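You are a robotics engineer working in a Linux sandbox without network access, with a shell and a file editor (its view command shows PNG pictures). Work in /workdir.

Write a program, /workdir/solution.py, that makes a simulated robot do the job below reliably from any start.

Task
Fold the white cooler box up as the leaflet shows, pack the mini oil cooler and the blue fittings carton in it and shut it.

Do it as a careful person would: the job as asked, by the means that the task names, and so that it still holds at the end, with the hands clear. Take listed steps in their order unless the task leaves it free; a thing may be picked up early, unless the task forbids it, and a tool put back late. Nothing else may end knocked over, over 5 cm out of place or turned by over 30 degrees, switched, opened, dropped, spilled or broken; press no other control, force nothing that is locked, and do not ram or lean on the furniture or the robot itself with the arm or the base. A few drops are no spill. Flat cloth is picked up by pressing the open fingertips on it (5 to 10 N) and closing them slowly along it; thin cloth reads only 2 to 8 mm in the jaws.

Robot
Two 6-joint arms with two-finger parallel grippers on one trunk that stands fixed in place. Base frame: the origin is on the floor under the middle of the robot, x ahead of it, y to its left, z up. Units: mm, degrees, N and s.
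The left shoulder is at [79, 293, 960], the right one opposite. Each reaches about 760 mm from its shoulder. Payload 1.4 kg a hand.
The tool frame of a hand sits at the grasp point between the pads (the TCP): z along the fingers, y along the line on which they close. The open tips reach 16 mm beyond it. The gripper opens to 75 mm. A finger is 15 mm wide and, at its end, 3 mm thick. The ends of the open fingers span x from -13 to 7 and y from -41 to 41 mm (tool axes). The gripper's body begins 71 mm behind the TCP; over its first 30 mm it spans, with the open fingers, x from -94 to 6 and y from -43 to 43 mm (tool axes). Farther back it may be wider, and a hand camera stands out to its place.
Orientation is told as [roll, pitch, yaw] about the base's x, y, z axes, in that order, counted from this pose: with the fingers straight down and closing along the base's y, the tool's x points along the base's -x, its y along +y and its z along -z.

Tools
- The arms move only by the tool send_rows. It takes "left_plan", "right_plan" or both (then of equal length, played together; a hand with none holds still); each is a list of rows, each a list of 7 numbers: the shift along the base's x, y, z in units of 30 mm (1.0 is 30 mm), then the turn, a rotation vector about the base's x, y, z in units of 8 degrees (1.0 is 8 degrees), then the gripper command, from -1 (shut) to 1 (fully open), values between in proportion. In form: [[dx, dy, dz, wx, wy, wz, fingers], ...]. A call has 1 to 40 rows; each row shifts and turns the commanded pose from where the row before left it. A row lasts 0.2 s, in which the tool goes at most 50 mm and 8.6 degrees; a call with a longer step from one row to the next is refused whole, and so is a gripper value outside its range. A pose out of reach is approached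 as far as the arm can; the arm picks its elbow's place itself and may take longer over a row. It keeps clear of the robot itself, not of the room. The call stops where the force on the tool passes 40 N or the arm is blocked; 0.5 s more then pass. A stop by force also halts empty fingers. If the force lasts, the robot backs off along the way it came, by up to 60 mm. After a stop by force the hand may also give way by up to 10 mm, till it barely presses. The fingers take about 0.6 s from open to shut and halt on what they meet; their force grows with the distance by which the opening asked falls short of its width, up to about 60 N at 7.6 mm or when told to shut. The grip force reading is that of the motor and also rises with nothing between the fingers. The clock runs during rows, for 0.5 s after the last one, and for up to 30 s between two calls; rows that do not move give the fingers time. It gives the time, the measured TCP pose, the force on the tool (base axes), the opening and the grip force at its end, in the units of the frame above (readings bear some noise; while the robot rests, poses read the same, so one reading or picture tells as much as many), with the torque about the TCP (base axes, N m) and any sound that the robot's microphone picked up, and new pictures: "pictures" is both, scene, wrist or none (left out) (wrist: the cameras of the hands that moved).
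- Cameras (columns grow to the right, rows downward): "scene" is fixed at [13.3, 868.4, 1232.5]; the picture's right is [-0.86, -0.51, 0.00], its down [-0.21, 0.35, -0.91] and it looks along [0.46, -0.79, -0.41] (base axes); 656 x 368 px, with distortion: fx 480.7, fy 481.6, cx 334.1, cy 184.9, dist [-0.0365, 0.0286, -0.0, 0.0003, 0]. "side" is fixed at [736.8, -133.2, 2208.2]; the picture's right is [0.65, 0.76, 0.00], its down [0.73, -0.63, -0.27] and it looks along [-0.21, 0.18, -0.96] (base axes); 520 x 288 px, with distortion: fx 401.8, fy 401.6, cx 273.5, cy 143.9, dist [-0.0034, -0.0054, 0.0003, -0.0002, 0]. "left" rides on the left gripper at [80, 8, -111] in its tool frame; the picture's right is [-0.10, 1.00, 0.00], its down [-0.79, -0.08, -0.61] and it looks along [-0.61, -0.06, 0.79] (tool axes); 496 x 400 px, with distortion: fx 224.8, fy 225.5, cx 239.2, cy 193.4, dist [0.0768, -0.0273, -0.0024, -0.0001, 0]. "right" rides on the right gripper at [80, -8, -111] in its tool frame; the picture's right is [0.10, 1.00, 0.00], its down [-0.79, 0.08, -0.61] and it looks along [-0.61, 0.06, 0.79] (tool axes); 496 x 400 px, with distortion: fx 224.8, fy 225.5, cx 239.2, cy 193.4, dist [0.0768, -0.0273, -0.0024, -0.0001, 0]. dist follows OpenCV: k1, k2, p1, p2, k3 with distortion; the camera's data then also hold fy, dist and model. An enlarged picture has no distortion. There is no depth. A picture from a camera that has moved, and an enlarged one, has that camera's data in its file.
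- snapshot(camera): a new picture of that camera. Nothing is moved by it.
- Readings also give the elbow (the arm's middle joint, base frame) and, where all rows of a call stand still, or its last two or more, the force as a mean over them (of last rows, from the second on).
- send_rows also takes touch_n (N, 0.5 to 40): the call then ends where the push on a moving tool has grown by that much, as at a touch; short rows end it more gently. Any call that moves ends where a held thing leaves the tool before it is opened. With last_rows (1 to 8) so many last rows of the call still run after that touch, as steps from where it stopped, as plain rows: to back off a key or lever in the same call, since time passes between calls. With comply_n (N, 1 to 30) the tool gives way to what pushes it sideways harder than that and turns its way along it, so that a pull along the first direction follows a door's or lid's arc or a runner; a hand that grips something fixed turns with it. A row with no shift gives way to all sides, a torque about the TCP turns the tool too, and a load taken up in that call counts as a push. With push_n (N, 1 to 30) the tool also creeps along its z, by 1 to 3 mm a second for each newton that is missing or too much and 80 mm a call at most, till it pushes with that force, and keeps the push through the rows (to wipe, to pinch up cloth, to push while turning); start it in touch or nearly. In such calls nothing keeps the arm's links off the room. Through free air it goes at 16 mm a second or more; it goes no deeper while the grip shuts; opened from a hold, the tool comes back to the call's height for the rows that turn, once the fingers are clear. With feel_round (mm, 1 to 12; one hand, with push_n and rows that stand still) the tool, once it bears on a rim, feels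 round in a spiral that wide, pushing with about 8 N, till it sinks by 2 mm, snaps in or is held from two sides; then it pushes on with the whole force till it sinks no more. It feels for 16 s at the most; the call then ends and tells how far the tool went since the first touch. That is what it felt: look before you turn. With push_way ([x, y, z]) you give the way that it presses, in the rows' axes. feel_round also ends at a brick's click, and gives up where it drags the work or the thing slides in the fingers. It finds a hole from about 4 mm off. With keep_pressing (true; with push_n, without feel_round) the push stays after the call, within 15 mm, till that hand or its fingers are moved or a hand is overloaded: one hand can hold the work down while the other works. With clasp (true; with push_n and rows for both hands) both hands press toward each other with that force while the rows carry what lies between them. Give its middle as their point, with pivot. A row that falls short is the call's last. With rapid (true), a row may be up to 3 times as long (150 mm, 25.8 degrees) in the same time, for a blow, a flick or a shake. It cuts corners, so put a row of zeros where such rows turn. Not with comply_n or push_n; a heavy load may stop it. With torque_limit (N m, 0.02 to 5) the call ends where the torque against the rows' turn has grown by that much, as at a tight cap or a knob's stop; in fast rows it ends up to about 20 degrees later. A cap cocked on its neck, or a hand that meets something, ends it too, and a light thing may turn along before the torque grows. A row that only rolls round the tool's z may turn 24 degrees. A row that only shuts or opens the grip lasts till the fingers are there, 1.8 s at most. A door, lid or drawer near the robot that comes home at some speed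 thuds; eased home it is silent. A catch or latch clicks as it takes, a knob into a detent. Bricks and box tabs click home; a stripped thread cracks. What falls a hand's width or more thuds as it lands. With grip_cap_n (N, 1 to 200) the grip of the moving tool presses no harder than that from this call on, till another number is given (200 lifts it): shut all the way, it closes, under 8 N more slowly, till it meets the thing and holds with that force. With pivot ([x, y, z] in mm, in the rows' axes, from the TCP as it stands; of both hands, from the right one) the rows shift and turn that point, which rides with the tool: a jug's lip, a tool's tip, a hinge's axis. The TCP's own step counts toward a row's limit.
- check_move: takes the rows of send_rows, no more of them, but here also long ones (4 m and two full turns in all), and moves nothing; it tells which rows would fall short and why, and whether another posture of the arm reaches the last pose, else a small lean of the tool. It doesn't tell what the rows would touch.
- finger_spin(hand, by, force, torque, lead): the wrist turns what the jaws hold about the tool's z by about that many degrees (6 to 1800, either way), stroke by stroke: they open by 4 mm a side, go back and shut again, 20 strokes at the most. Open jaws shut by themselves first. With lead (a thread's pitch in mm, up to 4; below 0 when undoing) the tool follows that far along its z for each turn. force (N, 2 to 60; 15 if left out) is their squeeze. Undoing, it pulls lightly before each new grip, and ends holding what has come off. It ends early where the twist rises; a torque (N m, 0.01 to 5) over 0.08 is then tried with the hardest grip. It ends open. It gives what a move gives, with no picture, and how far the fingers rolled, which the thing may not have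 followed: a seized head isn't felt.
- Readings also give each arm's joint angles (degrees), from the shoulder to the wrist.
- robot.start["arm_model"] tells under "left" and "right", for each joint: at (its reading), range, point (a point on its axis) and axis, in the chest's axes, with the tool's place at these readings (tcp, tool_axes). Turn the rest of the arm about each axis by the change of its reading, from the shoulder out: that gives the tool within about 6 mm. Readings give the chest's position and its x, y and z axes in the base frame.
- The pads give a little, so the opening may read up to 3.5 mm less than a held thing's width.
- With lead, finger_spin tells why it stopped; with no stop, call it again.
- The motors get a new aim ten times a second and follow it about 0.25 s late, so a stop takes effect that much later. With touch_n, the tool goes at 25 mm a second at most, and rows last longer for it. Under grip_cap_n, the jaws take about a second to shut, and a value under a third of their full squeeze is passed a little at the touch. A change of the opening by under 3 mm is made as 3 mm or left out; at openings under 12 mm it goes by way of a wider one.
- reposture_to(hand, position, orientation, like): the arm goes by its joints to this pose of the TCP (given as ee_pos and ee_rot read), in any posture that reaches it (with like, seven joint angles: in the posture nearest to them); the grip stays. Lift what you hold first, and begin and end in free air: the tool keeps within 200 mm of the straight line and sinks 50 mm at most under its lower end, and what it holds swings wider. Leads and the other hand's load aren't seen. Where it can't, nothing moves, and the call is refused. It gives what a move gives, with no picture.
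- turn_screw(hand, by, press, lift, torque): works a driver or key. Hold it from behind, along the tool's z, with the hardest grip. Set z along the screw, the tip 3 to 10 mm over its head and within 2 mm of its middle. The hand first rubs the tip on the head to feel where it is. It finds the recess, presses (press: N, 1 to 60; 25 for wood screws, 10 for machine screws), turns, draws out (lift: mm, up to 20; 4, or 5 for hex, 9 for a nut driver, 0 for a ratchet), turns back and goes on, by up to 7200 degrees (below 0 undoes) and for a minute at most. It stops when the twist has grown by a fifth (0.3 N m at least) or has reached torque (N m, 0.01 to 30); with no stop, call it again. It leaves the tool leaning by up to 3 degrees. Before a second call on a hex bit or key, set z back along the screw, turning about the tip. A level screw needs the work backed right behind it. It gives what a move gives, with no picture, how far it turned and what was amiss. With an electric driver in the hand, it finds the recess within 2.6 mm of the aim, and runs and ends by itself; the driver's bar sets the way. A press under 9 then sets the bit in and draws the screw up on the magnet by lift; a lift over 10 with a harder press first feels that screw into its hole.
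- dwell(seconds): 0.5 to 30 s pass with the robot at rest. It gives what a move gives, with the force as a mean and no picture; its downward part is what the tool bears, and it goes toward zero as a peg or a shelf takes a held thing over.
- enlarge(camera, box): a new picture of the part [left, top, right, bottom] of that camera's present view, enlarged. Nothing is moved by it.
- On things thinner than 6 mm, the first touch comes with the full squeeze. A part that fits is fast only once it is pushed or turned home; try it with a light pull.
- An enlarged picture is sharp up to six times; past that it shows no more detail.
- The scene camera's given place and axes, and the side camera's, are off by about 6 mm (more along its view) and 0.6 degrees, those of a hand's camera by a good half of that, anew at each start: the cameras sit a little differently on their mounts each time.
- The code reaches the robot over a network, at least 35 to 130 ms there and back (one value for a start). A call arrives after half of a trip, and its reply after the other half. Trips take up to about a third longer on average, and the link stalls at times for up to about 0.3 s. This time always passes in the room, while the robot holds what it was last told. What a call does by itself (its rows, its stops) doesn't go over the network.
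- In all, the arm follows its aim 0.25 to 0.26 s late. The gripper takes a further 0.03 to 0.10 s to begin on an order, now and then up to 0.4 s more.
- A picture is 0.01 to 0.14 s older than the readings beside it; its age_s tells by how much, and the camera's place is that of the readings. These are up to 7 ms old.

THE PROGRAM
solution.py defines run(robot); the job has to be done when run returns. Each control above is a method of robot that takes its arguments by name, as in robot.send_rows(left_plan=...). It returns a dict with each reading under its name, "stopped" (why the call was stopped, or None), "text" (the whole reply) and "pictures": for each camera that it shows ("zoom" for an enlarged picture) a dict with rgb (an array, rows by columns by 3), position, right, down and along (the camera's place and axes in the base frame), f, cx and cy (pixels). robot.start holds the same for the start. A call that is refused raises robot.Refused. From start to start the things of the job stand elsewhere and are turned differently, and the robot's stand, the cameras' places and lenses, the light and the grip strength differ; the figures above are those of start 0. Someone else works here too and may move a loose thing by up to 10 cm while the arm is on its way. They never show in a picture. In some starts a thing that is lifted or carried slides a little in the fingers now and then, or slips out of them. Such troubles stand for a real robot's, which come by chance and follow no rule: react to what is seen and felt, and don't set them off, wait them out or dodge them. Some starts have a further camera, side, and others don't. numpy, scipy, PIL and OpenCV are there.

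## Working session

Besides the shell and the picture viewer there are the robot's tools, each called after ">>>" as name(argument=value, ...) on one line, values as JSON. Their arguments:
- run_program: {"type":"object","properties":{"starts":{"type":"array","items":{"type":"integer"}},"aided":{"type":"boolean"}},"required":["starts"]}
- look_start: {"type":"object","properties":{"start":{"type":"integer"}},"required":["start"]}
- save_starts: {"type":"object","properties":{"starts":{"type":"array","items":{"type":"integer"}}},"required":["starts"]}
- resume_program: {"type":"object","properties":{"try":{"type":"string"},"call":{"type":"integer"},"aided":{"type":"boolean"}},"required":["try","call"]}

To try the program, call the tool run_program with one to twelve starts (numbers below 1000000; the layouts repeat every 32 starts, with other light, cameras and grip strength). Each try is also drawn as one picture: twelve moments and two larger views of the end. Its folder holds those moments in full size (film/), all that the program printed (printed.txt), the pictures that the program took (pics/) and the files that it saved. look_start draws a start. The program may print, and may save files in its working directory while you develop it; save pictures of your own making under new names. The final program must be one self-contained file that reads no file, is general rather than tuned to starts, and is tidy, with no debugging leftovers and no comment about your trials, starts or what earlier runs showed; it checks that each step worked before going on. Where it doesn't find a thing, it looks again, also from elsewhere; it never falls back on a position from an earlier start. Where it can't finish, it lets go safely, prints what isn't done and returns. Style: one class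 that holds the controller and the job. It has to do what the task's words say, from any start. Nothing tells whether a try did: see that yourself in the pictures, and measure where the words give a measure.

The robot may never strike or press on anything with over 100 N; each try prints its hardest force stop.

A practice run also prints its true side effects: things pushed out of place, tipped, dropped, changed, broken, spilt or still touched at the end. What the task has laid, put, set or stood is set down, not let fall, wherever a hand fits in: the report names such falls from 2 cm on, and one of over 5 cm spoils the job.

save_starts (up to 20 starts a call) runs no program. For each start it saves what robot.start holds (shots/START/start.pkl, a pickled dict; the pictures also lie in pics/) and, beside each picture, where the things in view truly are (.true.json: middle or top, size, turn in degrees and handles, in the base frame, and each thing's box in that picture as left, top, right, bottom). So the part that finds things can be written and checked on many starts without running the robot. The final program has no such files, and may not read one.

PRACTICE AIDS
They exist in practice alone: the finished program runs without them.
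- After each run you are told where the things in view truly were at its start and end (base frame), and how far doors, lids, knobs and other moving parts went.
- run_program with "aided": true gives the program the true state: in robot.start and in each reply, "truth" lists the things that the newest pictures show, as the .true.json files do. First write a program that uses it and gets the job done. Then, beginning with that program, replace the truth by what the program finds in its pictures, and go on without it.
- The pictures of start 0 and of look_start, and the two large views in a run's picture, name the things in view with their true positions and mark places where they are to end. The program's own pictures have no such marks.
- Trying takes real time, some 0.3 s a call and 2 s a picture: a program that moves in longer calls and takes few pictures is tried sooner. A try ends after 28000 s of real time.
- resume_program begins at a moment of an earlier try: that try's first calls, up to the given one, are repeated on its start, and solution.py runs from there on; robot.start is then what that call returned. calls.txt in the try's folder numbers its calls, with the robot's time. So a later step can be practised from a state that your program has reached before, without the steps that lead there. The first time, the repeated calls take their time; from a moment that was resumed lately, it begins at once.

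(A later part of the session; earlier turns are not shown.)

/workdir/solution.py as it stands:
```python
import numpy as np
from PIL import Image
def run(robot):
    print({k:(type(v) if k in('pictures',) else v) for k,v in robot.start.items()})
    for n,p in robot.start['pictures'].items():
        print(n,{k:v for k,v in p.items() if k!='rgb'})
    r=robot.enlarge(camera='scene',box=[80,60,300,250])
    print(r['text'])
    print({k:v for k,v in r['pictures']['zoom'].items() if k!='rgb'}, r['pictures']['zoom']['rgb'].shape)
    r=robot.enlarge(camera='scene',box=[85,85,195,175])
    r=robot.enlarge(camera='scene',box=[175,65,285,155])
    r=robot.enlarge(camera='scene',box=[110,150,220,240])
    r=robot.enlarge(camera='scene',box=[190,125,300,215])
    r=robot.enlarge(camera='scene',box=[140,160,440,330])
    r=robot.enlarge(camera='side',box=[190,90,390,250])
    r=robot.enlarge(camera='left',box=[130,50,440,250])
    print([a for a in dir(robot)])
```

```bash
cd /workdir; cat shots/0/pics/000_side.true.json | head -c 6000; echo; python3 - <<'EOF'
import pickle, json, glob
for s in list(range(20)):
    st=pickle.load(open(f'shots/{s}/start.pkl','rb'))
    T={}
    for f in glob.glob(f'shots/{s}/pics/*.true.json'):
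        j=json.load(open(f))
        j=j if isinstance(j,list) else j.get('things',j)
        for t in j: T[t['name']]=t
    b=T.get('white cooler box'); 
    print(s,list(st['pictures']), st['left_ee_pos'],st['right_ee_pos'],st['chest position'])
    for n in ['white cooler box','white cooler box inside','mini oil cooler','blue fittings carton']:
        t=T.get(n)
        if t: print('   ',n,t.get('centre',t.get('top')),t['size'],t['yaw'])
    print('    other',[n for n in T if not n.startswith('white cooler box') and n not in('mini oil cooler','blue fittings carton')], T['white cooler box lid']['centre'] if 'white cooler box lid' in T else None)
EOF
pip list 2>/dev/null
```

```text
{"time_s": 0.0, "things": [{"name": "white cooler box", "centre": [494.0, 169.0, 741.0], "size": [183.0, 143.0, 3.0], "yaw": -20.0, "tilt": 0, "foot_top_z": [740.0, 743.0], "box": [265, 127, 318, 184]}, {"name": "mini oil cooler", "centre": [511.0, -96.0, 753.0], "size": [140.0, 48.0, 26.0], "yaw": -24.0, "tilt": 0, "foot_top_z": [740.0, 766.0], "box": [228, 185, 250, 223]}, {"name": "white cooler box inside", "top": [494.0, 171.0, 743.0], "size": [156.0, 106.0], "yaw": -20.0}, {"name": "blue fittings carton", "centre": [360.0, -95.0, 753.0], "size": [80.0, 34.0, 26.0], "yaw": -100.0, "tilt": 0, "foot_top_z": [740.0, 766.0], "box": [202, 163, 226, 182]}, {"name": "white cooler box left side", "centre": [387.0, 209.0, 741.0], "moves": "turns", "axis": [0.35, 0.94, 0.0], "pivot": [408.0, 201.0, 741.0], "now": 0.0, "shut_open": [90.0, 0.0], "box": [262, 120, 299, 139]}, {"name": "white cooler box left front ear", "centre": [353.0, 118.0, 741.0], "handles": [[354.0, 94.0, 741.0]], "moves": "turns", "axis": [-0.94, 0.35, 0.0], "pivot": [362.0, 145.0, 741.0], "now": -0.0, "shut_open": [90.0, 0.0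], "box": [249, 129, 265, 143]}, {"name": "white cooler box left back ear", "centre": [419.0, 296.0, 741.0], "handles": [[434.0, 311.0, 741.0]], "moves": "turns", "axis": [0.94, -0.35, 0.0], "pivot": [410.0, 273.0, 741.0], "now": 0.0, "shut_open": [90.0, 0.0], "box": [297, 114, 312, 126]}, {"name": "white cooler box front wall", "centre": [461.0, 81.0, 741.0], "moves": "turns", "axis": [-0.94, 0.35, 0.0], "pivot": [469.0, 102.0, 741.0], "now": -0.0, "shut_open": [90.0, 0.0], "box": [254, 140, 282, 188]}, {"name": "white cooler box wall top", "centre": [452.0, 56.0, 741.0], "moves": "turns", "axis": [-0.94, 0.35, 0.0], "pivot": [453.0, 60.0, 741.0], "now": -0.0, "shut_open": [90.0, 0.0], "box": [253, 144, 270, 188]}, {"name": "white cooler box inner wall", "centre": [443.0, 33.0, 741.0], "handles": [[438.0, 19.0, 741.0]], "moves": "turns", "axis": [-0.94, 0.35, 0.0], "pivot": [451.0, 53.0, 741.0], "now": 0.0, "shut_open": [90.0, 0.0], "box": [242, 145, 268, 192]}, {"name": "white cooler box back wall", "centre": [526.0, 258.0, 741.0], "moves": "turns", "axis": [0.94, -0.35, 0.0], "pivot": [519.0, 236.0, 741.0], "now": -0.0, "shut_open": [90.0, 0.0], "box": [300, 123, 330, 170]}, {"name": "white cooler box left lid wing", "centre": [461.0, 380.0, 741.0], "handles": [[453.0, 393.0, 741.0]], "moves": "turns", "axis": [0.35, 0.94, 0.0], "pivot": [476.0, 371.0, 741.0], "now": 0.0, "shut_open": [90.0, 0.0], "box": [313, 106, 342, 123]}, {"name": "white cooler box right side", "centre": [601.0, 130.0, 741.0], "moves": "turns", "axis": [-0.35, -0.94, 0.0], "pivot": [580.0, 137.0, 741.0], "now": 0.0, "shut_open": [90.0, 0.0], "box": [283, 171, 322, 195]}, {"name": "white cooler box right front ear", "centre": [567.0, 39.0, 741.0], "handles": [[556.0, 20.0, 741.0]], "moves": "turns",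 "axis": [-0.94, 0.35, 0.0], "pivot": [578.0, 65.0, 741.0], "now": -0.0, "shut_open": [90.0, 0.0], "box": [268, 184, 287, 198]}, {"name": "white cooler box lid", "centre": [557.0, 341.0, 741.0], "moves": "turns", "axis": [0.94, -0.35, 0.0], "pivot": [534.0, 279.0, 741.0], "now": 0.0, "shut_open": [90.0, 0.0], "box": [312, 112, 361, 165]}, {"name": "white cooler box right back ear", "centre": [633.0, 218.0, 741.0], "handles": [[636.0, 237.0, 741.0]], "moves": "turns", "axis": [0.94, -0.35, 0.0], "pivot": [625.0, 193.0, 741.0], "now": 0.0, "shut_open": [90.0, 0.0], "box": [318, 167, 334, 181]}]}
0 ['scene', 'right', 'left', 'side'] [353.5, 176.9, 953.8] [281.2, -435.1, 950.7] [0.1, 0.0, 959.8]
    white cooler box [494.0, 169.0, 741.0] [183.0, 143.0, 3.0] -20.0
    white cooler box inside [494.0, 171.0, 743.0] [156.0, 106.0] -20.0
    mini oil cooler [511.0, -96.0, 753.0] [140.0, 48.0, 26.0] -24.0
    blue fittings carton [360.0, -95.0, 753.0] [80.0, 34.0, 26.0] -100.0
    other [] [557.0, 341.0, 741.0]
1 ['scene', 'right', 'left', 'side'] [305.2, 131.2, 974.9] [334.7, -211.5, 975.6] [0.0, 0.0, 959.9]
    white cooler box [459.0, 56.0, 741.0] [183.0, 143.0, 3.0] 17.0
    white cooler box inside [459.0, 58.0, 743.0] [156.0, 106.0] 17.0
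    mini oil cooler [700.0, -159.0, 753.0] [140.0, 48.0, 26.0] -178.0
    blue fittings carton [406.0, -182.0, 753.0] [80.0, 34.0, 26.0] -140.0
    other [] [407.0, 232.0, 741.0]
2 ['scene', 'right', 'left', 'side'] [281.8, 277.8, 951.6] [300.1, -394.5, 950.3] [0.0, -0.0, 959.8]
    white cooler box [399.0, 226.0, 741.0] [183.0, 143.0, 3.0] -40.0
    white cooler box inside [400.0, 227.0, 743.0] [156.0, 106.0] -40.0
    mini oil cooler [420.0, -91.0, 753.0] [140.0, 48.0, 26.0] 22.0
    blue fittings carton [328.0, 9.0, 753.0] [80.0, 34.0, 26.0] 11.0
    other [] [517.0, 365.0, 741.0]
3 ['scene', 'right', 'left', 'side'] [313.3, 123.1, 953.3] [281.8, -179.3, 1025.2] [0.0, 0.1, 959.9]
    white cooler box [465.0, 88.0, 741.0] [183.0, 143.0, 3.0] -75.0
    white cooler box inside [466.0, 88.0, 743.0] [156.0, 106.0] -75.0
    mini oil cooler [471.0, -151.0, 753.0] [140.0, 48.0, 26.0] 165.0
    blue fittings carton [305.0, -159.0, 753.0] [80.0, 34.0, 26.0] -102.0
    other [] [641.0, 136.0, 741.0]
4 ['scene', 'right', 'left', 'side'] [313.1, 116.6, 953.4] [310.3, -541.8, 954.2] [-0.1, -0.2, 960.2]
    white cooler box [341.0, 77.0, 741.0] [183.0, 143.0, 3.0] -64.0
    white cooler box inside [342.0, 78.0, 743.0] [156.0, 106.0] -64.0
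    mini oil cooler [477.0, -191.0, 753.0] [140.0, 48.0, 26.0] 104.0
    blue fittings carton [317.0, -184.0, 753.0] [80.0, 34.0, 26.0] 137.0
    other [] [505.0, 157.0, 741.0]
5 ['scene', 'right', 'left', 'side'] [320.1, 93.6, 954.3] [291.8, -563.3, 954.4] [0.1, 0.0, 960.0]
    white cooler box [435.0, 35.0, 741.0] [183.0, 143.0, 3.0] 21.0
    white cooler box inside [435.0, 37.0, 743.0] [156.0, 106.0] 21.0
    mini oil cooler [445.0, -208.0, 753.0] [140.0, 48.0, 26.0] 168.0
    blue fittings carton [324.0, -217.0, 753.0] [80.0, 34.0, 26.0] -93.0
    other [] [371.0, 207.0, 741.0]
6 ['scene', 'right', 'left', 'side'] [357.7, 168.8, 952.1] [343.7, -504.9, 953.3] [0.2, -0.1, 960.0]
    white cooler box [446.0, 154.0, 741.0] [183.0, 143.0, 3.0] -60.0
    white cooler box inside [447.0, 155.0, 743.0] [156.0, 106.0] -60.0
    mini oil cooler [528.0, -81.0, 753.0] [140.0, 48.0, 26.0] -8.0
    blue fittings carton [380.0, -93.0, 753.0] [80.0, 34.0, 26.0] 128.0
    other [] [604.0, 246.0, 741.0]
7 ['scene', 'right', 'left', 'side'] [361.2, 161.0, 953.5] [324.5, -527.3, 954.5] [0.0, 0.1, 959.8]
    white cooler box [361.0, 72.0, 741.0] [183.0, 143.0, 3.0] -53.0
    white cooler box inside [362.0, 73.0, 743.0] [156.0, 106.0] -53.0
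    mini oil cooler [518.0, -102.0, 753.0] [140.0, 48.0, 26.0] 15.0
    blue fittings carton [274.0, -141.0, 753.0] [80.0, 34.0, 26.0] 8.0
    other [] [508.0, 181.0, 741.0]
8 ['scene', 'right', 'left', 'side'] [325.9, 70.4, 954.1] [280.0, -573.6, 955.1] [0.2, 0.1, 959.9]
    white cooler box [404.0, 26.0, 741.0] [183.0, 143.0, 3.0] -110.0
    white cooler box inside [406.0, 26.0, 743.0] [156.0, 106.0] -110.0
    mini oil cooler [570.0, -300.0, 753.0] [140.0, 48.0, 26.0] -175.0
    blue fittings carton [412.0, -202.0, 753.0] [80.0, 34.0, 26.0] 175.0
    other [] [577.0, -37.0, 741.0]
9 ['scene', 'right', 'left', 'side'] [342.6, 259.7, 952.7] [281.9, -430.0, 979.8] [0.1, 0.0, 960.1]
    white cooler box [516.0, 170.0, 741.0] [183.0, 143.0, 3.0] 23.0
    white cooler box inside [515.0, 172.0, 743.0] [156.0, 106.0] 23.0
    mini oil cooler [491.0, -57.0, 753.0] [140.0, 48.0, 26.0] 168.0
    blue fittings carton [334.0, -89.0, 753.0] [80.0, 34.0, 26.0] 156.0
    other [] [444.0, 339.0, 741.0]
10 ['scene', 'right', 'left', 'side'] [295.4, 409.8, 950.0] [303.4, -251.6, 1024.2] [-0.0, 0.0, 960.2]
    white cooler box [433.0, -16.0, 741.0] [183.0, 143.0, 3.0] -72.0
    white cooler box inside [435.0, -15.0, 743.0] [156.0, 106.0] -72.0
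    mini oil cooler [583.0, -263.0, 753.0] [140.0, 48.0, 26.0] 40.0
    blue fittings carton [413.0, -254.0, 753.0] [80.0, 34.0, 26.0] 122.0
    other ['folded blue t-shirt'] None
11 ['scene', 'right', 'left', 'side'] [351.4, 174.6, 952.6] [349.8, -184.7, 952.0] [0.0, -0.2, 960.0]
    white cooler box [401.0, 101.0, 741.0] [183.0, 143.0, 3.0] -122.0
    white cooler box inside [403.0, 100.0, 743.0] [156.0, 106.0] -122.0
    mini oil cooler [316.0, -157.0, 753.0] [140.0, 48.0, 26.0] 82.0
    blue fittings carton [491.0, -129.0, 753.0] [80.0, 34.0, 26.0] -38.0
    other [] [558.0, 5.0, 741.0]
12 ['scene', 'right', 'left', 'side'] [353.4, 485.4, 954.7] [299.5, -558.5, 954.2] [0.1, 0.1, 959.8]
    white cooler box [423.0, 30.0, 741.0] [183.0, 143.0, 3.0] 4.0
    white cooler box inside [423.0, 31.0, 743.0] [156.0, 106.0] 4.0
    mini oil cooler [604.0, -92.0, 753.0] [140.0, 48.0, 26.0] -137.0
    blue fittings carton [522.0, -220.0, 753.0] [80.0, 34.0, 26.0] 86.0
    other ['folded blue t-shirt'] [411.0, 213.0, 741.0]
13 ['scene', 'right', 'left', 'side'] [261.1, 76.6, 1020.4] [232.9, -495.4, 1015.8] [0.1, -0.1, 960.1]
    white cooler box [382.0, 23.0, 741.0] [183.0, 143.0, 3.0] -27.0
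    white cooler box inside [383.0, 24.0, 743.0] [156.0, 106.0] -27.0
    mini oil cooler [566.0, -169.0, 753.0] [140.0, 48.0, 26.0] 166.0
    blue fittings carton [400.0, -263.0, 753.0] [80.0, 34.0, 26.0] 25.0
    other [] [466.0, 186.0, 741.0]
14 ['scene', 'right', 'left', 'side'] [273.1, 446.8, 973.5] [310.9, -546.4, 953.9] [0.2, -0.0, 960.1]
    white cooler box [422.0, 74.0, 741.0] [183.0, 143.0, 3.0] -113.0
    white cooler box inside [423.0, 73.0, 743.0] [156.0, 106.0] -113.0
    mini oil cooler [533.0, -186.0, 753.0] [140.0, 48.0, 26.0] -86.0
    blue fittings carton [416.0, -210.0, 753.0] [80.0, 34.0, 26.0] -94.0
    other ['folded blue t-shirt'] None
15 ['scene', 'right', 'left', 'side'] [307.1, 138.4, 1014.4] [324.7, -531.3, 953.5] [-0.1, 0.1, 959.9]
    white cooler box [382.0, 125.0, 741.0] [183.0, 143.0, 3.0] -98.0
    white cooler box inside [383.0, 125.0, 743.0] [156.0, 106.0] -98.0
    mini oil cooler [443.0, -175.0, 753.0] [140.0, 48.0, 26.0] -5.0
    blue fittings carton [327.0, -108.0, 753.0] [80.0, 34.0, 26.0] -174.0
    other [] [563.0, 98.0, 741.0]
16 ['scene', 'right', 'left', 'side'] [303.4, 256.7, 972.9] [301.4, -388.8, 950.4] [0.0, -0.0, 960.1]
    white cooler box [476.0, 266.0, 741.0] [183.0, 143.0, 3.0] -44.0
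    white cooler box inside [477.0, 267.0, 743.0] [156.0, 106.0] -44.0
    mini oil cooler [638.0, 54.0, 753.0] [140.0, 48.0, 26.0] 161.0
    blue fittings carton [484.0, -6.0, 753.0] [80.0, 34.0, 26.0] 121.0
    other [] [604.0, 397.0, 741.0]
17 ['scene', 'right', 'left', 'side'] [288.7, 169.4, 1000.6] [312.3, -115.7, 953.4] [0.2, 0.1, 959.9]
    white cooler box [469.0, 152.0, 741.0] [183.0, 143.0, 3.0] -56.0
    white cooler box inside [470.0, 153.0, 743.0] [156.0, 106.0] -56.0
    mini oil cooler [601.0, -51.0, 753.0] [140.0, 48.0, 26.0] -41.0
    blue fittings carton [453.0, -112.0, 753.0] [80.0, 34.0, 26.0] -2.0
    other [] [620.0, 256.0, 741.0]
18 ['scene', 'right', 'left', 'side'] [360.2, 167.8, 953.7] [345.1, -502.8, 955.0] [-0.0, -0.1, 960.0]
    white cooler box [453.0, 164.0, 741.0] [183.0, 143.0, 3.0] -51.0
    white cooler box inside [455.0, 165.0, 743.0] [156.0, 106.0] -51.0
    mini oil cooler [629.0, -194.0, 753.0] [140.0, 48.0, 26.0] 5.0
    blue fittings carton [643.0, -86.0, 753.0] [80.0, 34.0, 26.0] 10.0
    other [] [596.0, 279.0, 741.0]
19 ['scene', 'right', 'left', 'side'] [289.9, 164.7, 987.3] [369.2, -460.5, 953.0] [-0.0, 0.1, 960.0]
    white cooler box [488.0, 207.0, 741.0] [183.0, 143.0, 3.0] -83.0
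    white cooler box inside [490.0, 207.0, 743.0] [156.0, 106.0] -83.0
    mini oil cooler [542.0, -76.0, 753.0] [140.0, 48.0, 26.0] -28.0
    blue fittings carton [369.0, -22.0, 753.0] [80.0, 34.0, 26.0] -58.0
    other [] None
```

```bash
cd /workdir; mkdir -p dev; cat > dev/mont.py <<'EOF'
import sys
from PIL import Image, ImageDraw
def mont(files,out,cols=3,scale=1.0,labels=None):
    ims=[Image.open(f).convert('RGB') for f in files]
    w=int(max(i.width for i in ims)*scale);h=int(max(i.height for i in ims)*scale)
    rows=(len(ims)+cols-1)//cols
    M=Image.new('RGB',(w*cols,h*rows))
    for k,i in enumerate(ims):
        i=i.resize((int(i.width*scale),int(i.height*scale)),Image.LANCZOS)
        ImageDraw.Draw(i).text((3,3),labels[k] if labels else '/'.join(files[k].split('/')[-3:]),fill=(255,255,0))
        M.paste(i,((k%cols)*w,(k//cols)*h))
    M.save(out)
if __name__=='__main__':
    mont(sys.argv[4:],sys.argv[1],int(sys.argv[2]),float(sys.argv[3]))
EOF
python3 dev/mont.py dev/m1.png 4 0.9 $(for s in $(seq 0 19); do echo shots/$s/pics/000_side.png; done)
python3 dev/mont.py dev/m2.png 4 0.72 $(for s in $(seq 0 19); do echo shots/$s/pics/000_scene.png; done)
python3 - <<'EOF'
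import pickle
for s in list(range(20))+list(range(32,52)):
    st=pickle.load(open(f'/workdir/shots/{s}/start.pkl','rb'))
    p=st['pictures']
    print(s,[ (n,p[n]['position'].tolist(),p[n]['f'],p[n]['rgb'].shape[:2]) for n in ('scene','side') if n in p], p['left']['f'],p['left']['rgb'].shape)
EOF
python3 -c "import mujoco" ; python3 -c "import numpy,scipy,cv2;print(numpy.__version__,scipy.__version__,cv2.__version__)"; which gcc g++ cc clang; python3 -c "import matplotlib"; python3 -c "import torch"
```

```text
0 [('scene', [13.3, 868.4, 1232.5], 480.7, (368, 656)), ('side', [736.8, -133.2, 2208.2], 401.8, (288, 520))] 224.8 (400, 496, 3)
1 [('scene', [289.9, 1585.0, 1384.0], 480.7, (368, 656)), ('side', [661.3, 208.3, 1732.8], 266.3, (288, 520))] 224.8 (400, 496, 3)
2 [('scene', [291.4, 1317.7, 1285.9], 480.7, (368, 656)), ('side', [220.8, 129.7, 1869.7], 347.1, (288, 520))] 224.8 (400, 496, 3)
3 [('scene', [217.6, -1137.8, 1238.9], 480.7, (368, 656)), ('side', [363.3, -190.3, 1770.4], 299.9, (288, 520))] 224.8 (400, 496, 3)
4 [('scene', [212.4, 735.4, 1213.2], 477.1, (368, 656)), ('side', [269.6, -334.4, 1809.8], 401.8, (288, 520))] 224.8 (400, 496, 3)
5 [('scene', [23.3, 689.4, 1170.9], 442.4, (368, 656)), ('side', [78.8, -88.9, 1782.8], 311.3, (288, 520))] 224.8 (400, 496, 3)
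6 [('scene', [-45.6, 780.2, 1101.4], 480.7, (368, 656)), ('side', [280.1, -124.6, 1894.0], 339.4, (288, 520))] 224.8 (400, 496, 3)
7 [('scene', [160.2, 780.3, 1200.7], 480.7, (368, 656)), ('side', [313.3, -254.2, 1866.0], 376.9, (288, 520))] 224.8 (400, 496, 3)
8 [('scene', [106.2, 901.6, 1414.0], 480.7, (368, 656)), ('side', [161.3, -388.6, 1741.1], 401.8, (288, 520))] 224.8 (400, 496, 3)
9 [('scene', [-7.1, 796.6, 1202.0], 447.0, (368, 656)), ('side', [164.6, -146.9, 1799.6], 295.8, (288, 520))] 224.8 (400, 496, 3)
10 [('scene', [62.5, -721.1, 1067.7], 480.7, (368, 656)), ('side', [338.0, 197.9, 1778.3], 401.8, (288, 520))] 224.8 (400, 496, 3)
11 [('scene', [113.0, -741.1, 1225.6], 480.7, (368, 656)), ('side', [119.1, -41.2, 1743.1], 268.0, (288, 520))] 224.8 (400, 496, 3)
12 [('scene', [-74.1, -837.1, 1116.7], 480.7, (368, 656)), ('side', [207.0, 238.9, 1831.3], 351.5, (288, 520))] 224.8 (400, 496, 3)
13 [('scene', [322.6, 801.8, 1074.4], 459.8, (368, 656)), ('side', [539.9, -93.0, 1830.7], 316.3, (288, 520))] 224.8 (400, 496, 3)
14 [('scene', [623.0, 849.4, 1265.8], 480.7, (368, 656)), ('side', [256.7, 204.8, 1840.9], 389.6, (288, 520))] 224.8 (400, 496, 3)
15 [('scene', [392.8, 770.0, 1121.5], 457.9, (368, 656)), ('side', [284.8, -320.4, 1807.0], 401.8, (288, 520))] 224.8 (400, 496, 3)
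16 [('scene', [13.6, 901.0, 1176.7], 480.7, (368, 656)), ('side', [469.1, -275.6, 1847.2], 401.8, (288, 520))] 224.8 (400, 496, 3)
17 [('scene', [-34.9, 792.2, 1074.6], 480.7, (368, 656)), ('side', [365.1, 341.7, 1735.4], 401.8, (288, 520))] 224.8 (400, 496, 3)
18 [('scene', [-5.1, 745.9, 1210.9], 480.7, (368, 656)), ('side', [679.8, -33.6, 1878.4], 375.1, (288, 520))] 224.8 (400, 496, 3)
19 [('scene', [-223.7, 1046.5, 1252.0], 480.7, (368, 656)), ('side', [355.0, 212.0, 1861.1], 401.8, (288, 520))] 224.8 (400, 496, 3)
32 [('scene', [23.5, 908.7, 1111.1], 480.7, (368, 656)), ('side', [10.2, -245.2, 2168.3], 401.8, (288, 520))] 224.8 (400, 496, 3)
33 [('scene', [429.6, 845.0, 1133.1], 428.1, (368, 656)), ('side', [692.9, -164.3, 1818.9], 360.1, (288, 520))] 224.8 (400, 496, 3)
34 [('scene', [521.1, 1010.5, 1055.3], 452.0, (368, 656)), ('side', [105.7, -130.3, 1826.4], 326.6, (288, 520))] 224.8 (400, 496, 3)
35 [('scene', [452.8, -738.0, 1282.7], 457.0, (368, 656)), ('side', [234.4, 355.2, 1799.8], 401.8, (288, 520))] 224.8 (400, 496, 3)
36 [('scene', [33.3, 660.3, 1241.4], 480.7, (368, 656)), ('side', [-84.3, -101.4, 2095.5], 401.8, (288, 520))] 224.8 (400, 496, 3)
37 [('scene', [70.0, -770.8, 1165.8], 480.7, (368, 656)), ('side', [119.7, -83.5, 1762.2], 401.8, (288, 520))] 224.8 (400, 496, 3)
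38 [('scene', [760.3, 908.5, 1202.7], 444.7, (368, 656)), ('side', [275.2, -25.6, 1889.9], 325.2, (288, 520))] 224.8 (400, 496, 3)
39 [('scene', [440.2, -770.4, 1103.4], 480.7, (368, 656)), ('side', [219.9, 111.1, 1835.2], 239.2, (288, 520))] 224.8 (400, 496, 3)
40 [('scene', [384.0, 831.4, 1263.8], 480.7, (368, 656)), ('side', [222.7, 87.0, 1847.4], 353.8, (288, 520))] 224.8 (400, 496, 3)
41 [('scene', [92.6, 871.7, 1098.6], 452.8, (368, 656)), ('side', [82.1, -122.8, 1776.0], 312.3, (288, 520))] 224.8 (400, 496, 3)
42 [('scene', [183.7, -793.3, 1252.7], 480.7, (368, 656)), ('side', [126.2, -383.3, 2018.7], 401.8, (288, 520))] 224.8 (400, 496, 3)
43 [('scene', [317.7, -717.0, 1232.1], 448.3, (368, 656)), ('side', [161.1, 228.2, 1806.7], 389.3, (288, 520))] 224.8 (400, 496, 3)
44 [('scene', [311.6, 762.5, 1136.0], 428.7, (368, 656)), ('side', [226.1, -160.9, 1801.6], 317.4, (288, 520))] 224.8 (400, 496, 3)
45 [('scene', [182.3, 725.1, 1227.3], 441.1, (368, 656)), ('side', [721.5, -45.3, 1690.0], 323.1, (288, 520))] 224.8 (400, 496, 3)
46 [('scene', [-303.4, 943.7, 1459.0], 480.7, (368, 656)), ('side', [543.3, -83.4, 1906.7], 308.1, (288, 520))] 224.8 (400, 496, 3)
47 [('scene', [26.2, 1052.5, 1389.0], 480.7, (368, 656)), ('side', [346.0, -117.9, 1738.1], 335.3, (288, 520))] 224.8 (400, 496, 3)
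48 [('scene', [101.9, 957.5, 1132.5], 480.7, (368, 656)), ('side', [241.1, -152.6, 1852.0], 269.1, (288, 520))] 224.8 (400, 496, 3)
49 [('scene', [238.0, 882.7, 1128.3], 480.7, (368, 656)), ('side', [227.8, -291.3, 1812.2], 401.8, (288, 520))] 224.8 (400, 496, 3)
50 [('scene', [360.8, -932.6, 1071.3], 480.7, (368, 656)), ('side', [272.2, -37.2, 1859.4], 285.9, (288, 520))] 224.8 (400, 496, 3)
51 [('scene', [410.0, 914.1, 1143.7], 480.7, (368, 656)), ('side', [333.1, -104.0, 1875.3], 332.0, (288, 520))] 224.8 (400, 496, 3)
2.3.5 1.16.1 4.12.0which: no gcc in (/usr/local/sbin:/usr/local/bin:/usr/sbin:/usr/bin:/sbin:/bin)
which: no g++ in (/usr/local/sbin:/usr/local/bin:/usr/sbin:/usr/bin:/sbin:/bin)
which: no cc in (/usr/local/sbin:/usr/local/bin:/usr/sbin:/usr/bin:/sbin:/bin)
which: no clang in (/usr/local/sbin:/usr/local/bin:/usr/sbin:/usr/bin:/sbin:/bin)
Traceback (most recent call last):
  File "<string>", line 1, in <module>
    import matplotlib
ModuleNotFoundError: No module named 'matplotlib'
Traceback (most recent call last):
  File "<string>", line 1, in <module>
    import torch
ModuleNotFoundError: No module named 'torch'
```

View /workdir/dev/m1.png

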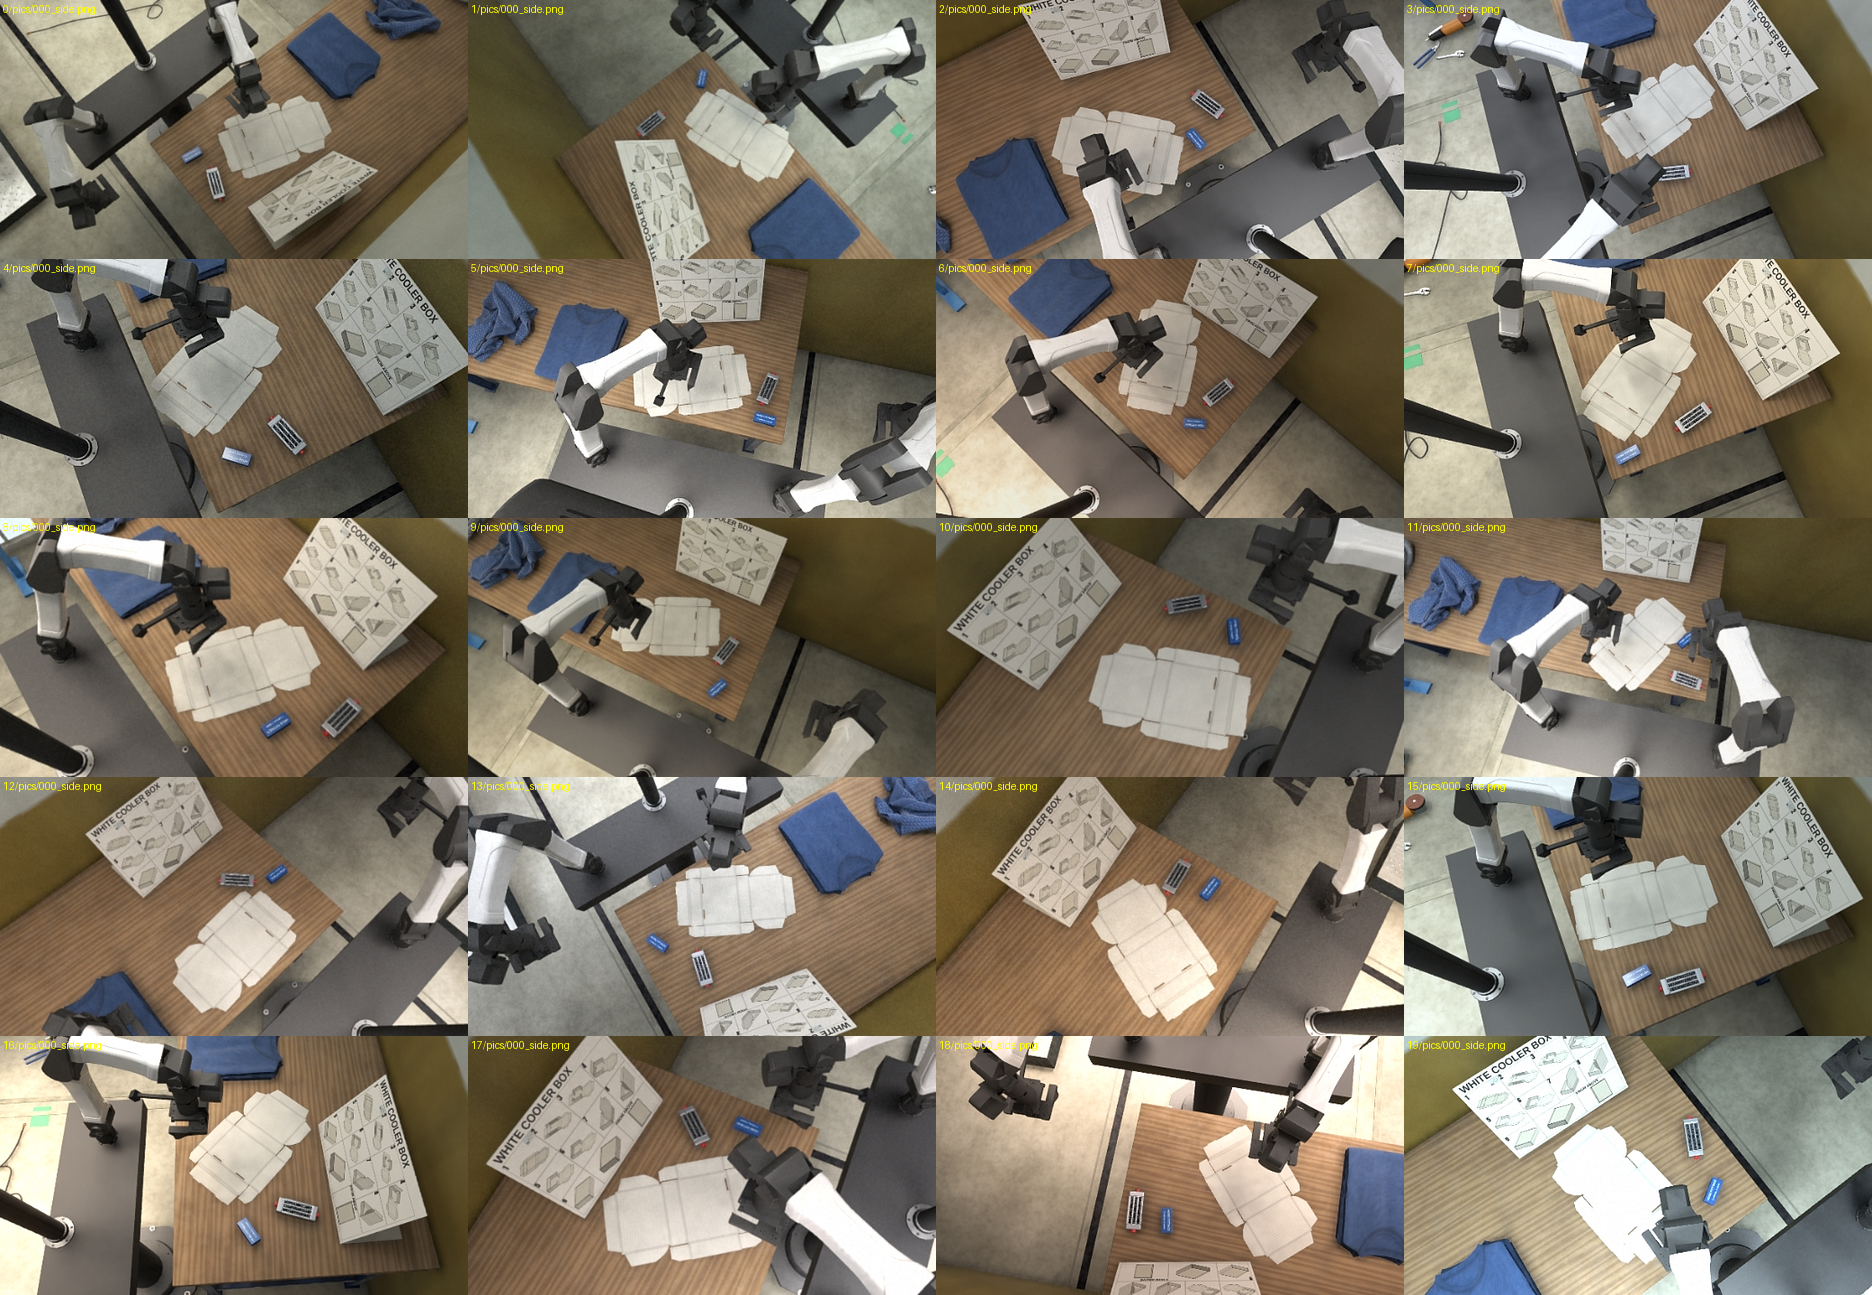

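View /workdir/dev/m2.png

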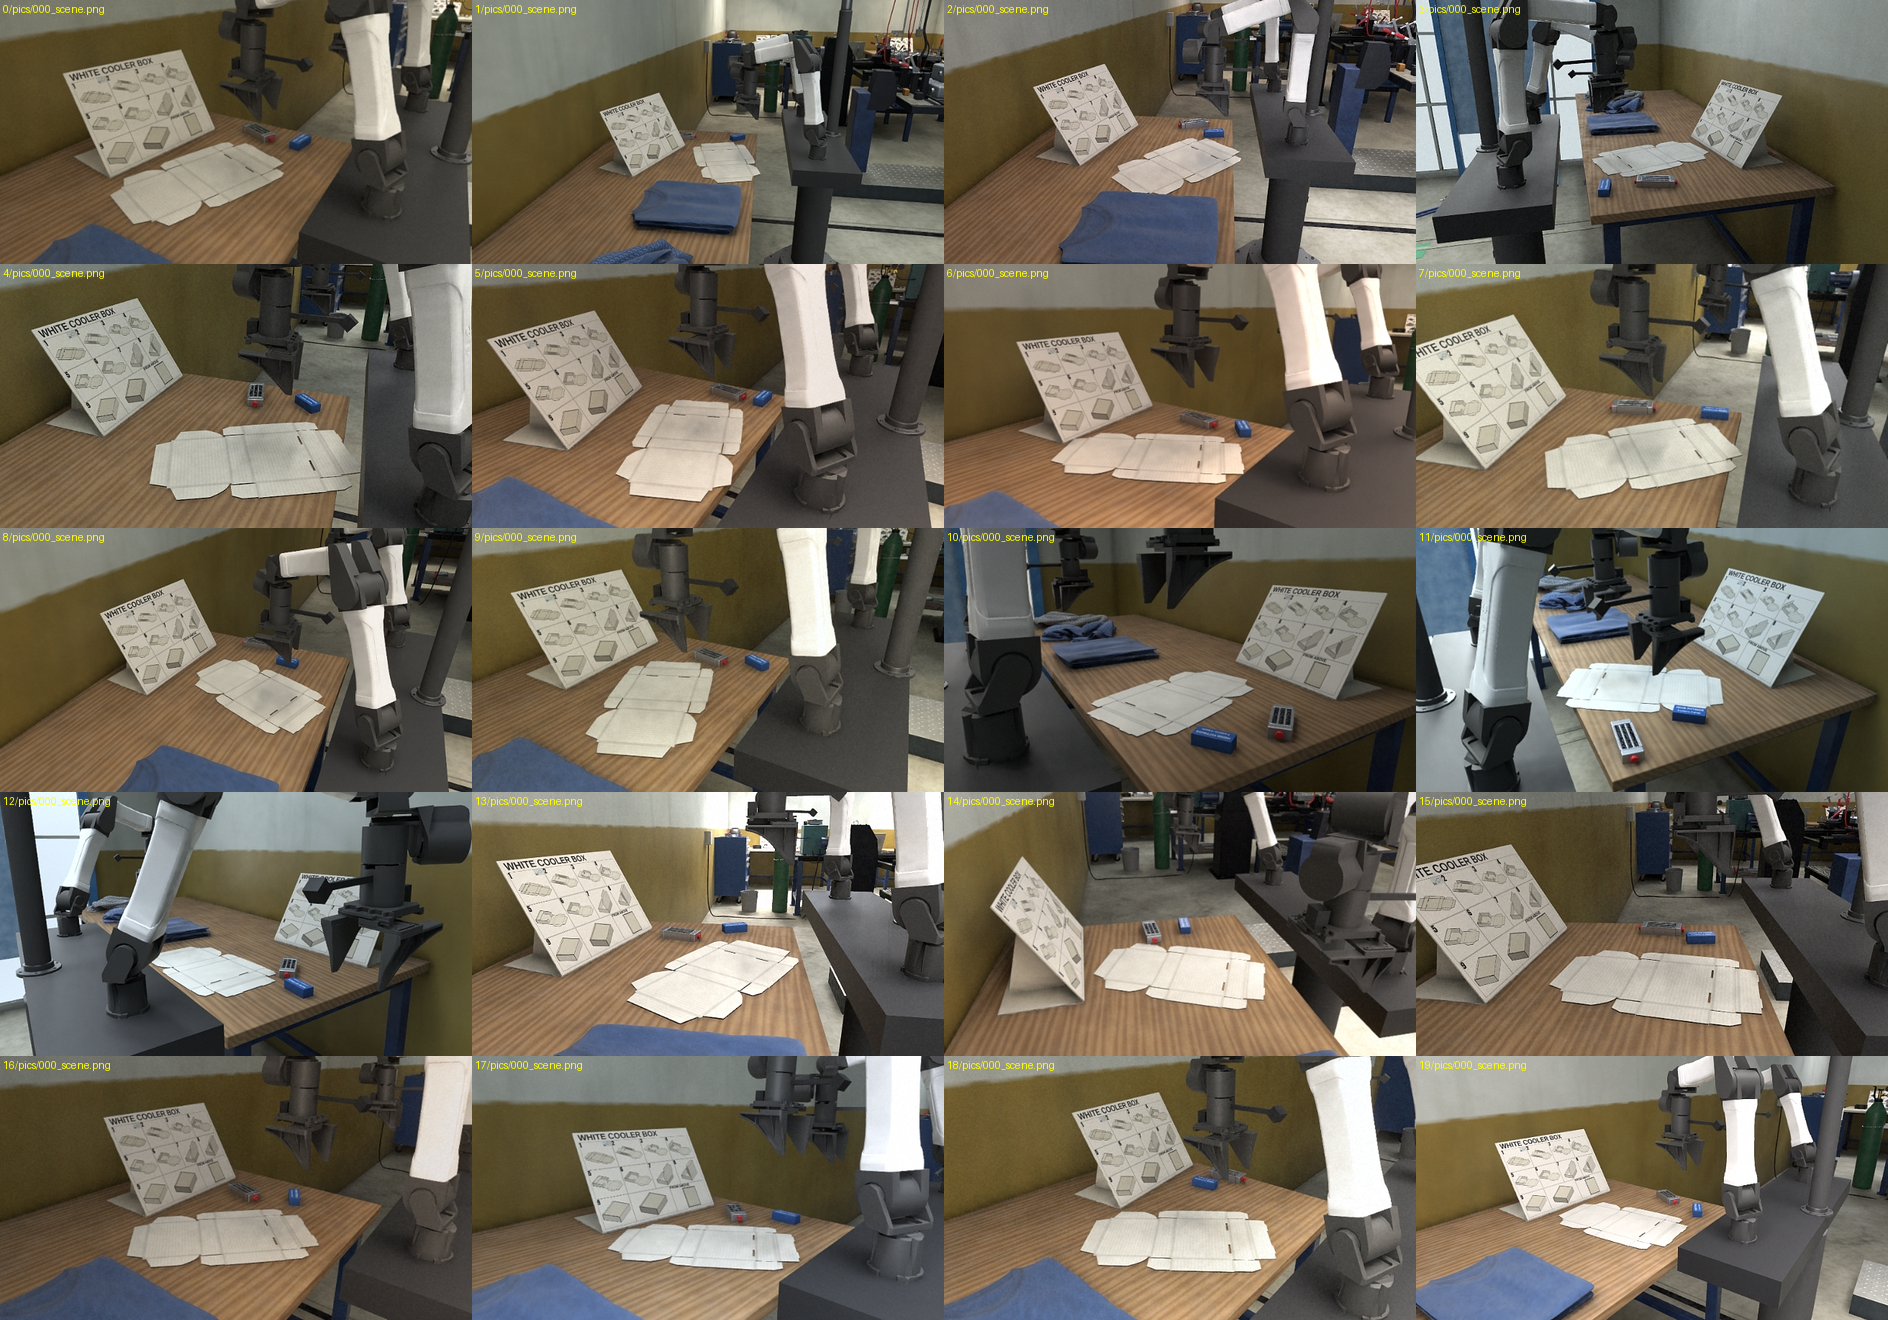

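```bash
cd /workdir; cat > dev/base.py <<'EOF'
import numpy as np, pickle, os, time
from scipy.spatial.transform import Rotation as Rot
np.set_printoptions(precision=1,suppress=True,linewidth=200)
R0=np.diag([-1.,1.,-1.])
def rpy2R(rpy): return Rot.from_euler('xyz',rpy,degrees=True).as_matrix()@R0
def R2rpy(R): return Rot.from_matrix(R@R0.T).as_euler('xyz',degrees=True)
def rv(v): return Rot.from_rotvec(np.radians(v)).as_matrix()
def logR(R): return np.degrees(Rot.from_matrix(R).as_rotvec())
class Dev:
    def __init__(s,robot):
        s.r=robot; s.last=robot.start; s.log=[('start',{},robot.start)]
        s.g={h:robot.start[h+'_width']/37.5-1 for h in('left','right')}
    def call(s,name,**kw):
        t=time.time()
        r=getattr(s.r,name)(**kw)
        if 'left_ee_pos' in r: s.last={**s.last,**r}
        s.log.append((name,kw,r)); s.dt=time.time()-t
        return r
    def save(s):
        pickle.dump(s.log,open('log.pkl','wb'))
    def pose(s,h): return np.array(s.last[h+'_ee_pos']),rpy2R(s.last[h+'_ee_rot'])
    def rows(s,h,dp,dw=(0,0,0),g=None,step=30.,n=None,hold=0):
        if g is not None: s.g[h]=g
        dp=np.array(dp,float);dw=np.array(dw,float)
        n=n or max(1,int(np.ceil(max(np.linalg.norm(dp)/step,np.linalg.norm(dw)/7))))
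        return [list(dp/n/30)+list(dw/n/8)+[s.g[h]]]*n+[[0]*6+[s.g[h]]]*hold
    def rel(s,h,dp,dw=(0,0,0),g=None,step=30.,n=None,hold=0,**kw):
        r=s.call('send_rows',**{h+'_plan':s.rows(h,dp,dw,g,step,n,hold)},**kw)
        s.show(h,r); return r
    def go(s,h,p,R=None,**kw):
        p0,Rr=s.pose(h)
        return s.rel(h,np.array(p)-p0,logR(R@Rr.T) if R is not None else (0,0,0),**kw)
    def show(s,h,r):
        print(len(s.log)-1,h[0],'t=%.1f'%r['time'],'(%.1fs)'%s.dt,r[h+'_ee_pos'],r[h+'_ee_rot'],'F',r[h+'_wrist_force'],'w',r[h+'_width'],r['stopped'] or '')
EOF
cat > dev/e1.py <<'EOF'
def run(robot):
    print(os.getcwd(), os.path.exists('/workdir/dev'), os.cpu_count())
    d=Dev(robot)
    try:
        r=d.rel('left',(0,0,0),hold=2); print(r['text']); print([k for k in r])
        d.rel('left',(0,0,0))
        d.rel('left',(0,0,0))
        for k in range(2):
            d.rel('left',(30,0,0)); d.rel('left',(0,0,0)); d.rel('left',(-30,0,0))
        for k in range(6): d.rel('left',(2,0,0))
        for k in range(6): d.rel('left',(0,2,0))
        for k in range(6): d.rel('left',(0,0,-2))
        for k in range(6): d.rel('left',(0,0,2))
        # views of the blank
        for p,rpy in [((480,180,1000),(0,25,0)),((440,100,900),(0,25,-20)),((480,300,900),(0,25,-20)),((420,200,860),(0,0,0)),((420,200,860),(0,0,-70)),((420,200,860),(0,0,60))]:
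            d.go('left',p,rpy2R(rpy)); r=d.go('left',p,rpy2R(rpy),pictures='wrist')
        print(r['text'])
        r=d.call('check_move',left_plan=[[0,0,-3,0,0,0,1],[20,0,0,0,0,0,1]]); print(r)
        # right hand in front of the left camera
        d.go('left',(330,200,1000),rpy2R((0,0,-90)))
        d.go('right',(330,-40,900),rpy2R((0,0,0)),pictures='both')
        d.call('snapshot',camera='left')
    finally: d.save()
EOF
cat dev/base.py dev/e1.py > solution.py
```

```text
(no output)
```

>>> run_program(starts=[0], aided=true)

```text
start 0: the program ran to its end; ended at 52 s after 49 calls; force stops 0; side effects: none; picture: runs/004_start0/film.png
truly, at the start (base frame, mm): white cooler box middle [494.0, 169.0, 741.0], turned -20.0 degrees; mini oil cooler middle [511.0, -96.0, 753.0], turned -24.0 degrees; white cooler box inside top [494.0, 171.0, 743.0], turned -20.0 degrees; blue fittings carton middle [360.0, -95.0, 753.0], turned -100.0 degrees; white cooler box left side middle [387.0, 209.0, 741.0], turned to 0.0 degrees (shut 90.0, open 0.0); white cooler box left front ear middle [353.0, 118.0, 741.0], turned to -0.0 degrees (shut 90.0, open 0.0); white cooler box left back ear middle [419.0, 296.0, 741.0], turned to 0.0 degrees (shut 90.0, open 0.0); white cooler box front wall middle [461.0, 81.0, 741.0], turned to -0.0 degrees (shut 90.0, open 0.0); white cooler box wall top middle [452.0, 56.0, 741.0], turned to -0.0 degrees (shut 90.0, open 0.0); white cooler box inner wall middle [443.0, 33.0, 741.0], turned to 0.0 degrees (shut 90.0, open 0.0); white cooler box back wall middle [526.0, 258.0, 741.0], turned to -0.0 degrees (shut 90.0, open 0.0); white cooler box left lid wing middle [461.0, 380.0, 741.0], turned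 to 0.0 degrees (shut 90.0, open 0.0); white cooler box right side middle [601.0, 130.0, 741.0], turned to 0.0 degrees (shut 90.0, open 0.0); white cooler box right front ear middle [567.0, 39.0, 741.0], turned to -0.0 degrees (shut 90.0, open 0.0); white cooler box lid middle [557.0, 341.0, 741.0], turned to 0.0 degrees (shut 90.0, open 0.0); white cooler box right back ear middle [633.0, 218.0, 741.0], turned to 0.0 degrees (shut 90.0, open 0.0)
truly, at the end (base frame, mm): white cooler box middle [494.0, 169.0, 741.0], turned -20.0 degrees; mini oil cooler middle [511.0, -96.0, 753.0], turned -24.0 degrees; white cooler box inside top [494.0, 171.0, 743.0], turned -20.0 degrees; blue fittings carton middle [360.0, -95.0, 753.0], turned -100.0 degrees; white cooler box inner wall middle [443.0, 33.0, 741.0], turned to 0.0 degrees (shut 90.0, open 0.0); white cooler box wall top middle [452.0, 56.0, 741.0], turned to -0.0 degrees (shut 90.0, open 0.0); white cooler box left front ear middle [353.0, 118.0, 741.0], turned to -0.0 degrees (shut 90.0, open 0.0); white cooler box front wall middle [461.0, 81.0, 741.0], turned to -0.0 degrees (shut 90.0, open 0.0); white cooler box left side middle [387.0, 209.0, 741.0], turned to 0.0 degrees (shut 90.0, open 0.0); white cooler box left back ear middle [419.0, 296.0, 741.0], turned to 0.0 degrees (shut 90.0, open 0.0); white cooler box right front ear middle [567.0, 39.0, 741.0], turned to -0.0 degrees (shut 90.0, open 0.0); white cooler box back wall middle [526.0, 258.0, 741.0], turned to -0.0 degrees (shut 90.0, open 0.0); white cooler box left lid wing middle [461.0, 380.0, 741.0], turned to 0.0 degrees (shut 90.0, open 0.0); white cooler box right side middle [601.0, 130.0, 741.0], turned to 0.0 degrees (shut 90.0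, open 0.0); white cooler box lid middle [557.0, 341.0, 741.0], turned to 0.0 degrees (shut 90.0, open 0.0); white cooler box right back ear middle [633.0, 218.0, 741.0], turned to 0.0 degrees (shut 90.0, open 0.0)
truly, parts that move: white cooler box left side turns from 90 (shut) to 0 (open) degrees: 0 at the start, 0 to 0 on the way, 0 at the end; white cooler box left front ear turns from 90 (shut) to 0 (open) degrees: -0 at the start, -0 to -0 on the way, -0 at the end; white cooler box left back ear turns from 90 (shut) to 0 (open) degrees: 0 at the start, 0 to 0 on the way, 0 at the end; white cooler box front wall turns from 90 (shut) to 0 (open) degrees: -0 at the start, -0 to -0 on the way, -0 at the end; white cooler box wall top turns from 90 (shut) to 0 (open) degrees: -0 at the start, -0 to -0 on the way, -0 at the end; white cooler box inner wall turns from 90 (shut) to 0 (open) degrees: 0 at the start, 0 to 0 on the way, 0 at the end; white cooler box back wall turns from 90 (shut) to 0 (open) degrees: -0 at the start, -0 to -0 on the way, -0 at the end; white cooler box left lid wing turns from 90 (shut) to 0 (open) degrees: 0 at the start, 0 to 0 on the way, 0 at the end
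ame': 'white cooler box left back ear', 'centre': [419.0, 296.0, 741.0], 'handles': [[434.0, 311.0, 741.0]], 'moves': 'turns', 'axis': [0.94, -0.35, 0.0], 'pivot': [410.0, 273.0, 741.0], 'now': 0.0, 'shut_open': [90.0, 0.0]}, {'name': 'white cooler box left front ear', 'centre': [353.0, 118.0, 741.0], 'handles': [[354.0, 94.0, 741.0]], 'moves': 'turns', 'axis': [-0.94, 0.35, 0.0], 'pivot': [362.0, 145.0, 741.0], 'now': -0.0, 'shut_open': [90.0, 0.0]}, {'name': 'white cooler box back wall', 'centre': [526.0, 258.0, 741.0], 'moves': 'turns', 'axis': [0.94, -0.35, 0.0], 'pivot': [519.0, 236.0, 741.0], 'now': -0.0, 'shut_open': [90.0, 0.0]}, {'name': 'white cooler box front wall', 'centre': [461.0, 81.0, 741.0], 'moves': 'turns', 'axis': [-0.94, 0.35, 0.0], 'pivot': [469.0, 102.0, 741.0], 'now': -0.0, 'shut_open': [90.0, 0.0]}, {'name': 'white cooler box wall top', 'centre': [452.0, 56.0, 741.0], 'moves': 'turns', 'axis': [-0.94, 0.35, 0.0], 'pivot': [453.0, 60.0, 741.0], 'now': -0.0, 'shut_open': [90.0, 0.0]}, {'name': 'white cooler box inner wall', 'centre': [443.0, 33.0, 741.0], 'handles': [[438.0, 19.0, 741.0]], 'moves': 'turns', 'axis': [-0.94, 0.35, 0.0], 'pivot': [451.0, 53.0, 741.0], 'now': 0.0, 'shut_open': [90.0, 0.0]}, {'name': 'white cooler box left lid wing', 'centre': [461.0, 380.0, 741.0], 'handles': [[453.0, 393.0, 741.0]], 'moves': 'turns', 'axis': [0.35, 0.94, 0.0], 'pivot': [476.0, 371.0, 741.0], 'now': 0.0, 'shut_open': [90.0, 0.0]}, {'name': 'white cooler box right side', 'centre': [601.0, 130.0, 741.0], 'moves': 'turns', 'axis': [-0.35, -0.94, 0.0], 'pivot': [580.0, 137.0, 741.0], 'now': 0.0, 'shut_open': [90.0, 0.0]}, {'name': 'white cooler box lid', 'centre': [557.0, 341.0, 741.0], 'moves': 'turns', 'axis': [0.94, -0.35, 0.0], 'pivot': [534.0, 279.0,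 741.0], 'now': 0.0, 'shut_open': [90.0, 0.0]}, {'name': 'white cooler box right back ear', 'centre': [633.0, 218.0, 741.0], 'handles': [[636.0, 237.0, 741.0]], 'moves': 'turns', 'axis': [0.94, -0.35, 0.0], 'pivot': [625.0, 193.0, 741.0], 'now': 0.0, 'shut_open': [90.0, 0.0]}, {'name': 'white cooler box right front ear', 'centre': [567.0, 39.0, 741.0], 'handles': [[556.0, 20.0, 741.0]], 'moves': 'turns', 'axis': [-0.94, 0.35, 0.0], 'pivot': [578.0, 65.0, 741.0], 'now': -0.0, 'shut_open': [90.0, 0.0]}], 'pictures': {}}
47 l t=48.3 (3.7s) [336.8, 200.4, 1000.6] [-0.8, -0.3, -88.7] F [1.0, 0.4, -0.1] w 75.0 
48 r t=51.7 (4.6s) [331.8, -38.7, 903.0] [1.0, -0.4, 0.2] F [-0.9, -1.9, -1.1] w 75.0
```

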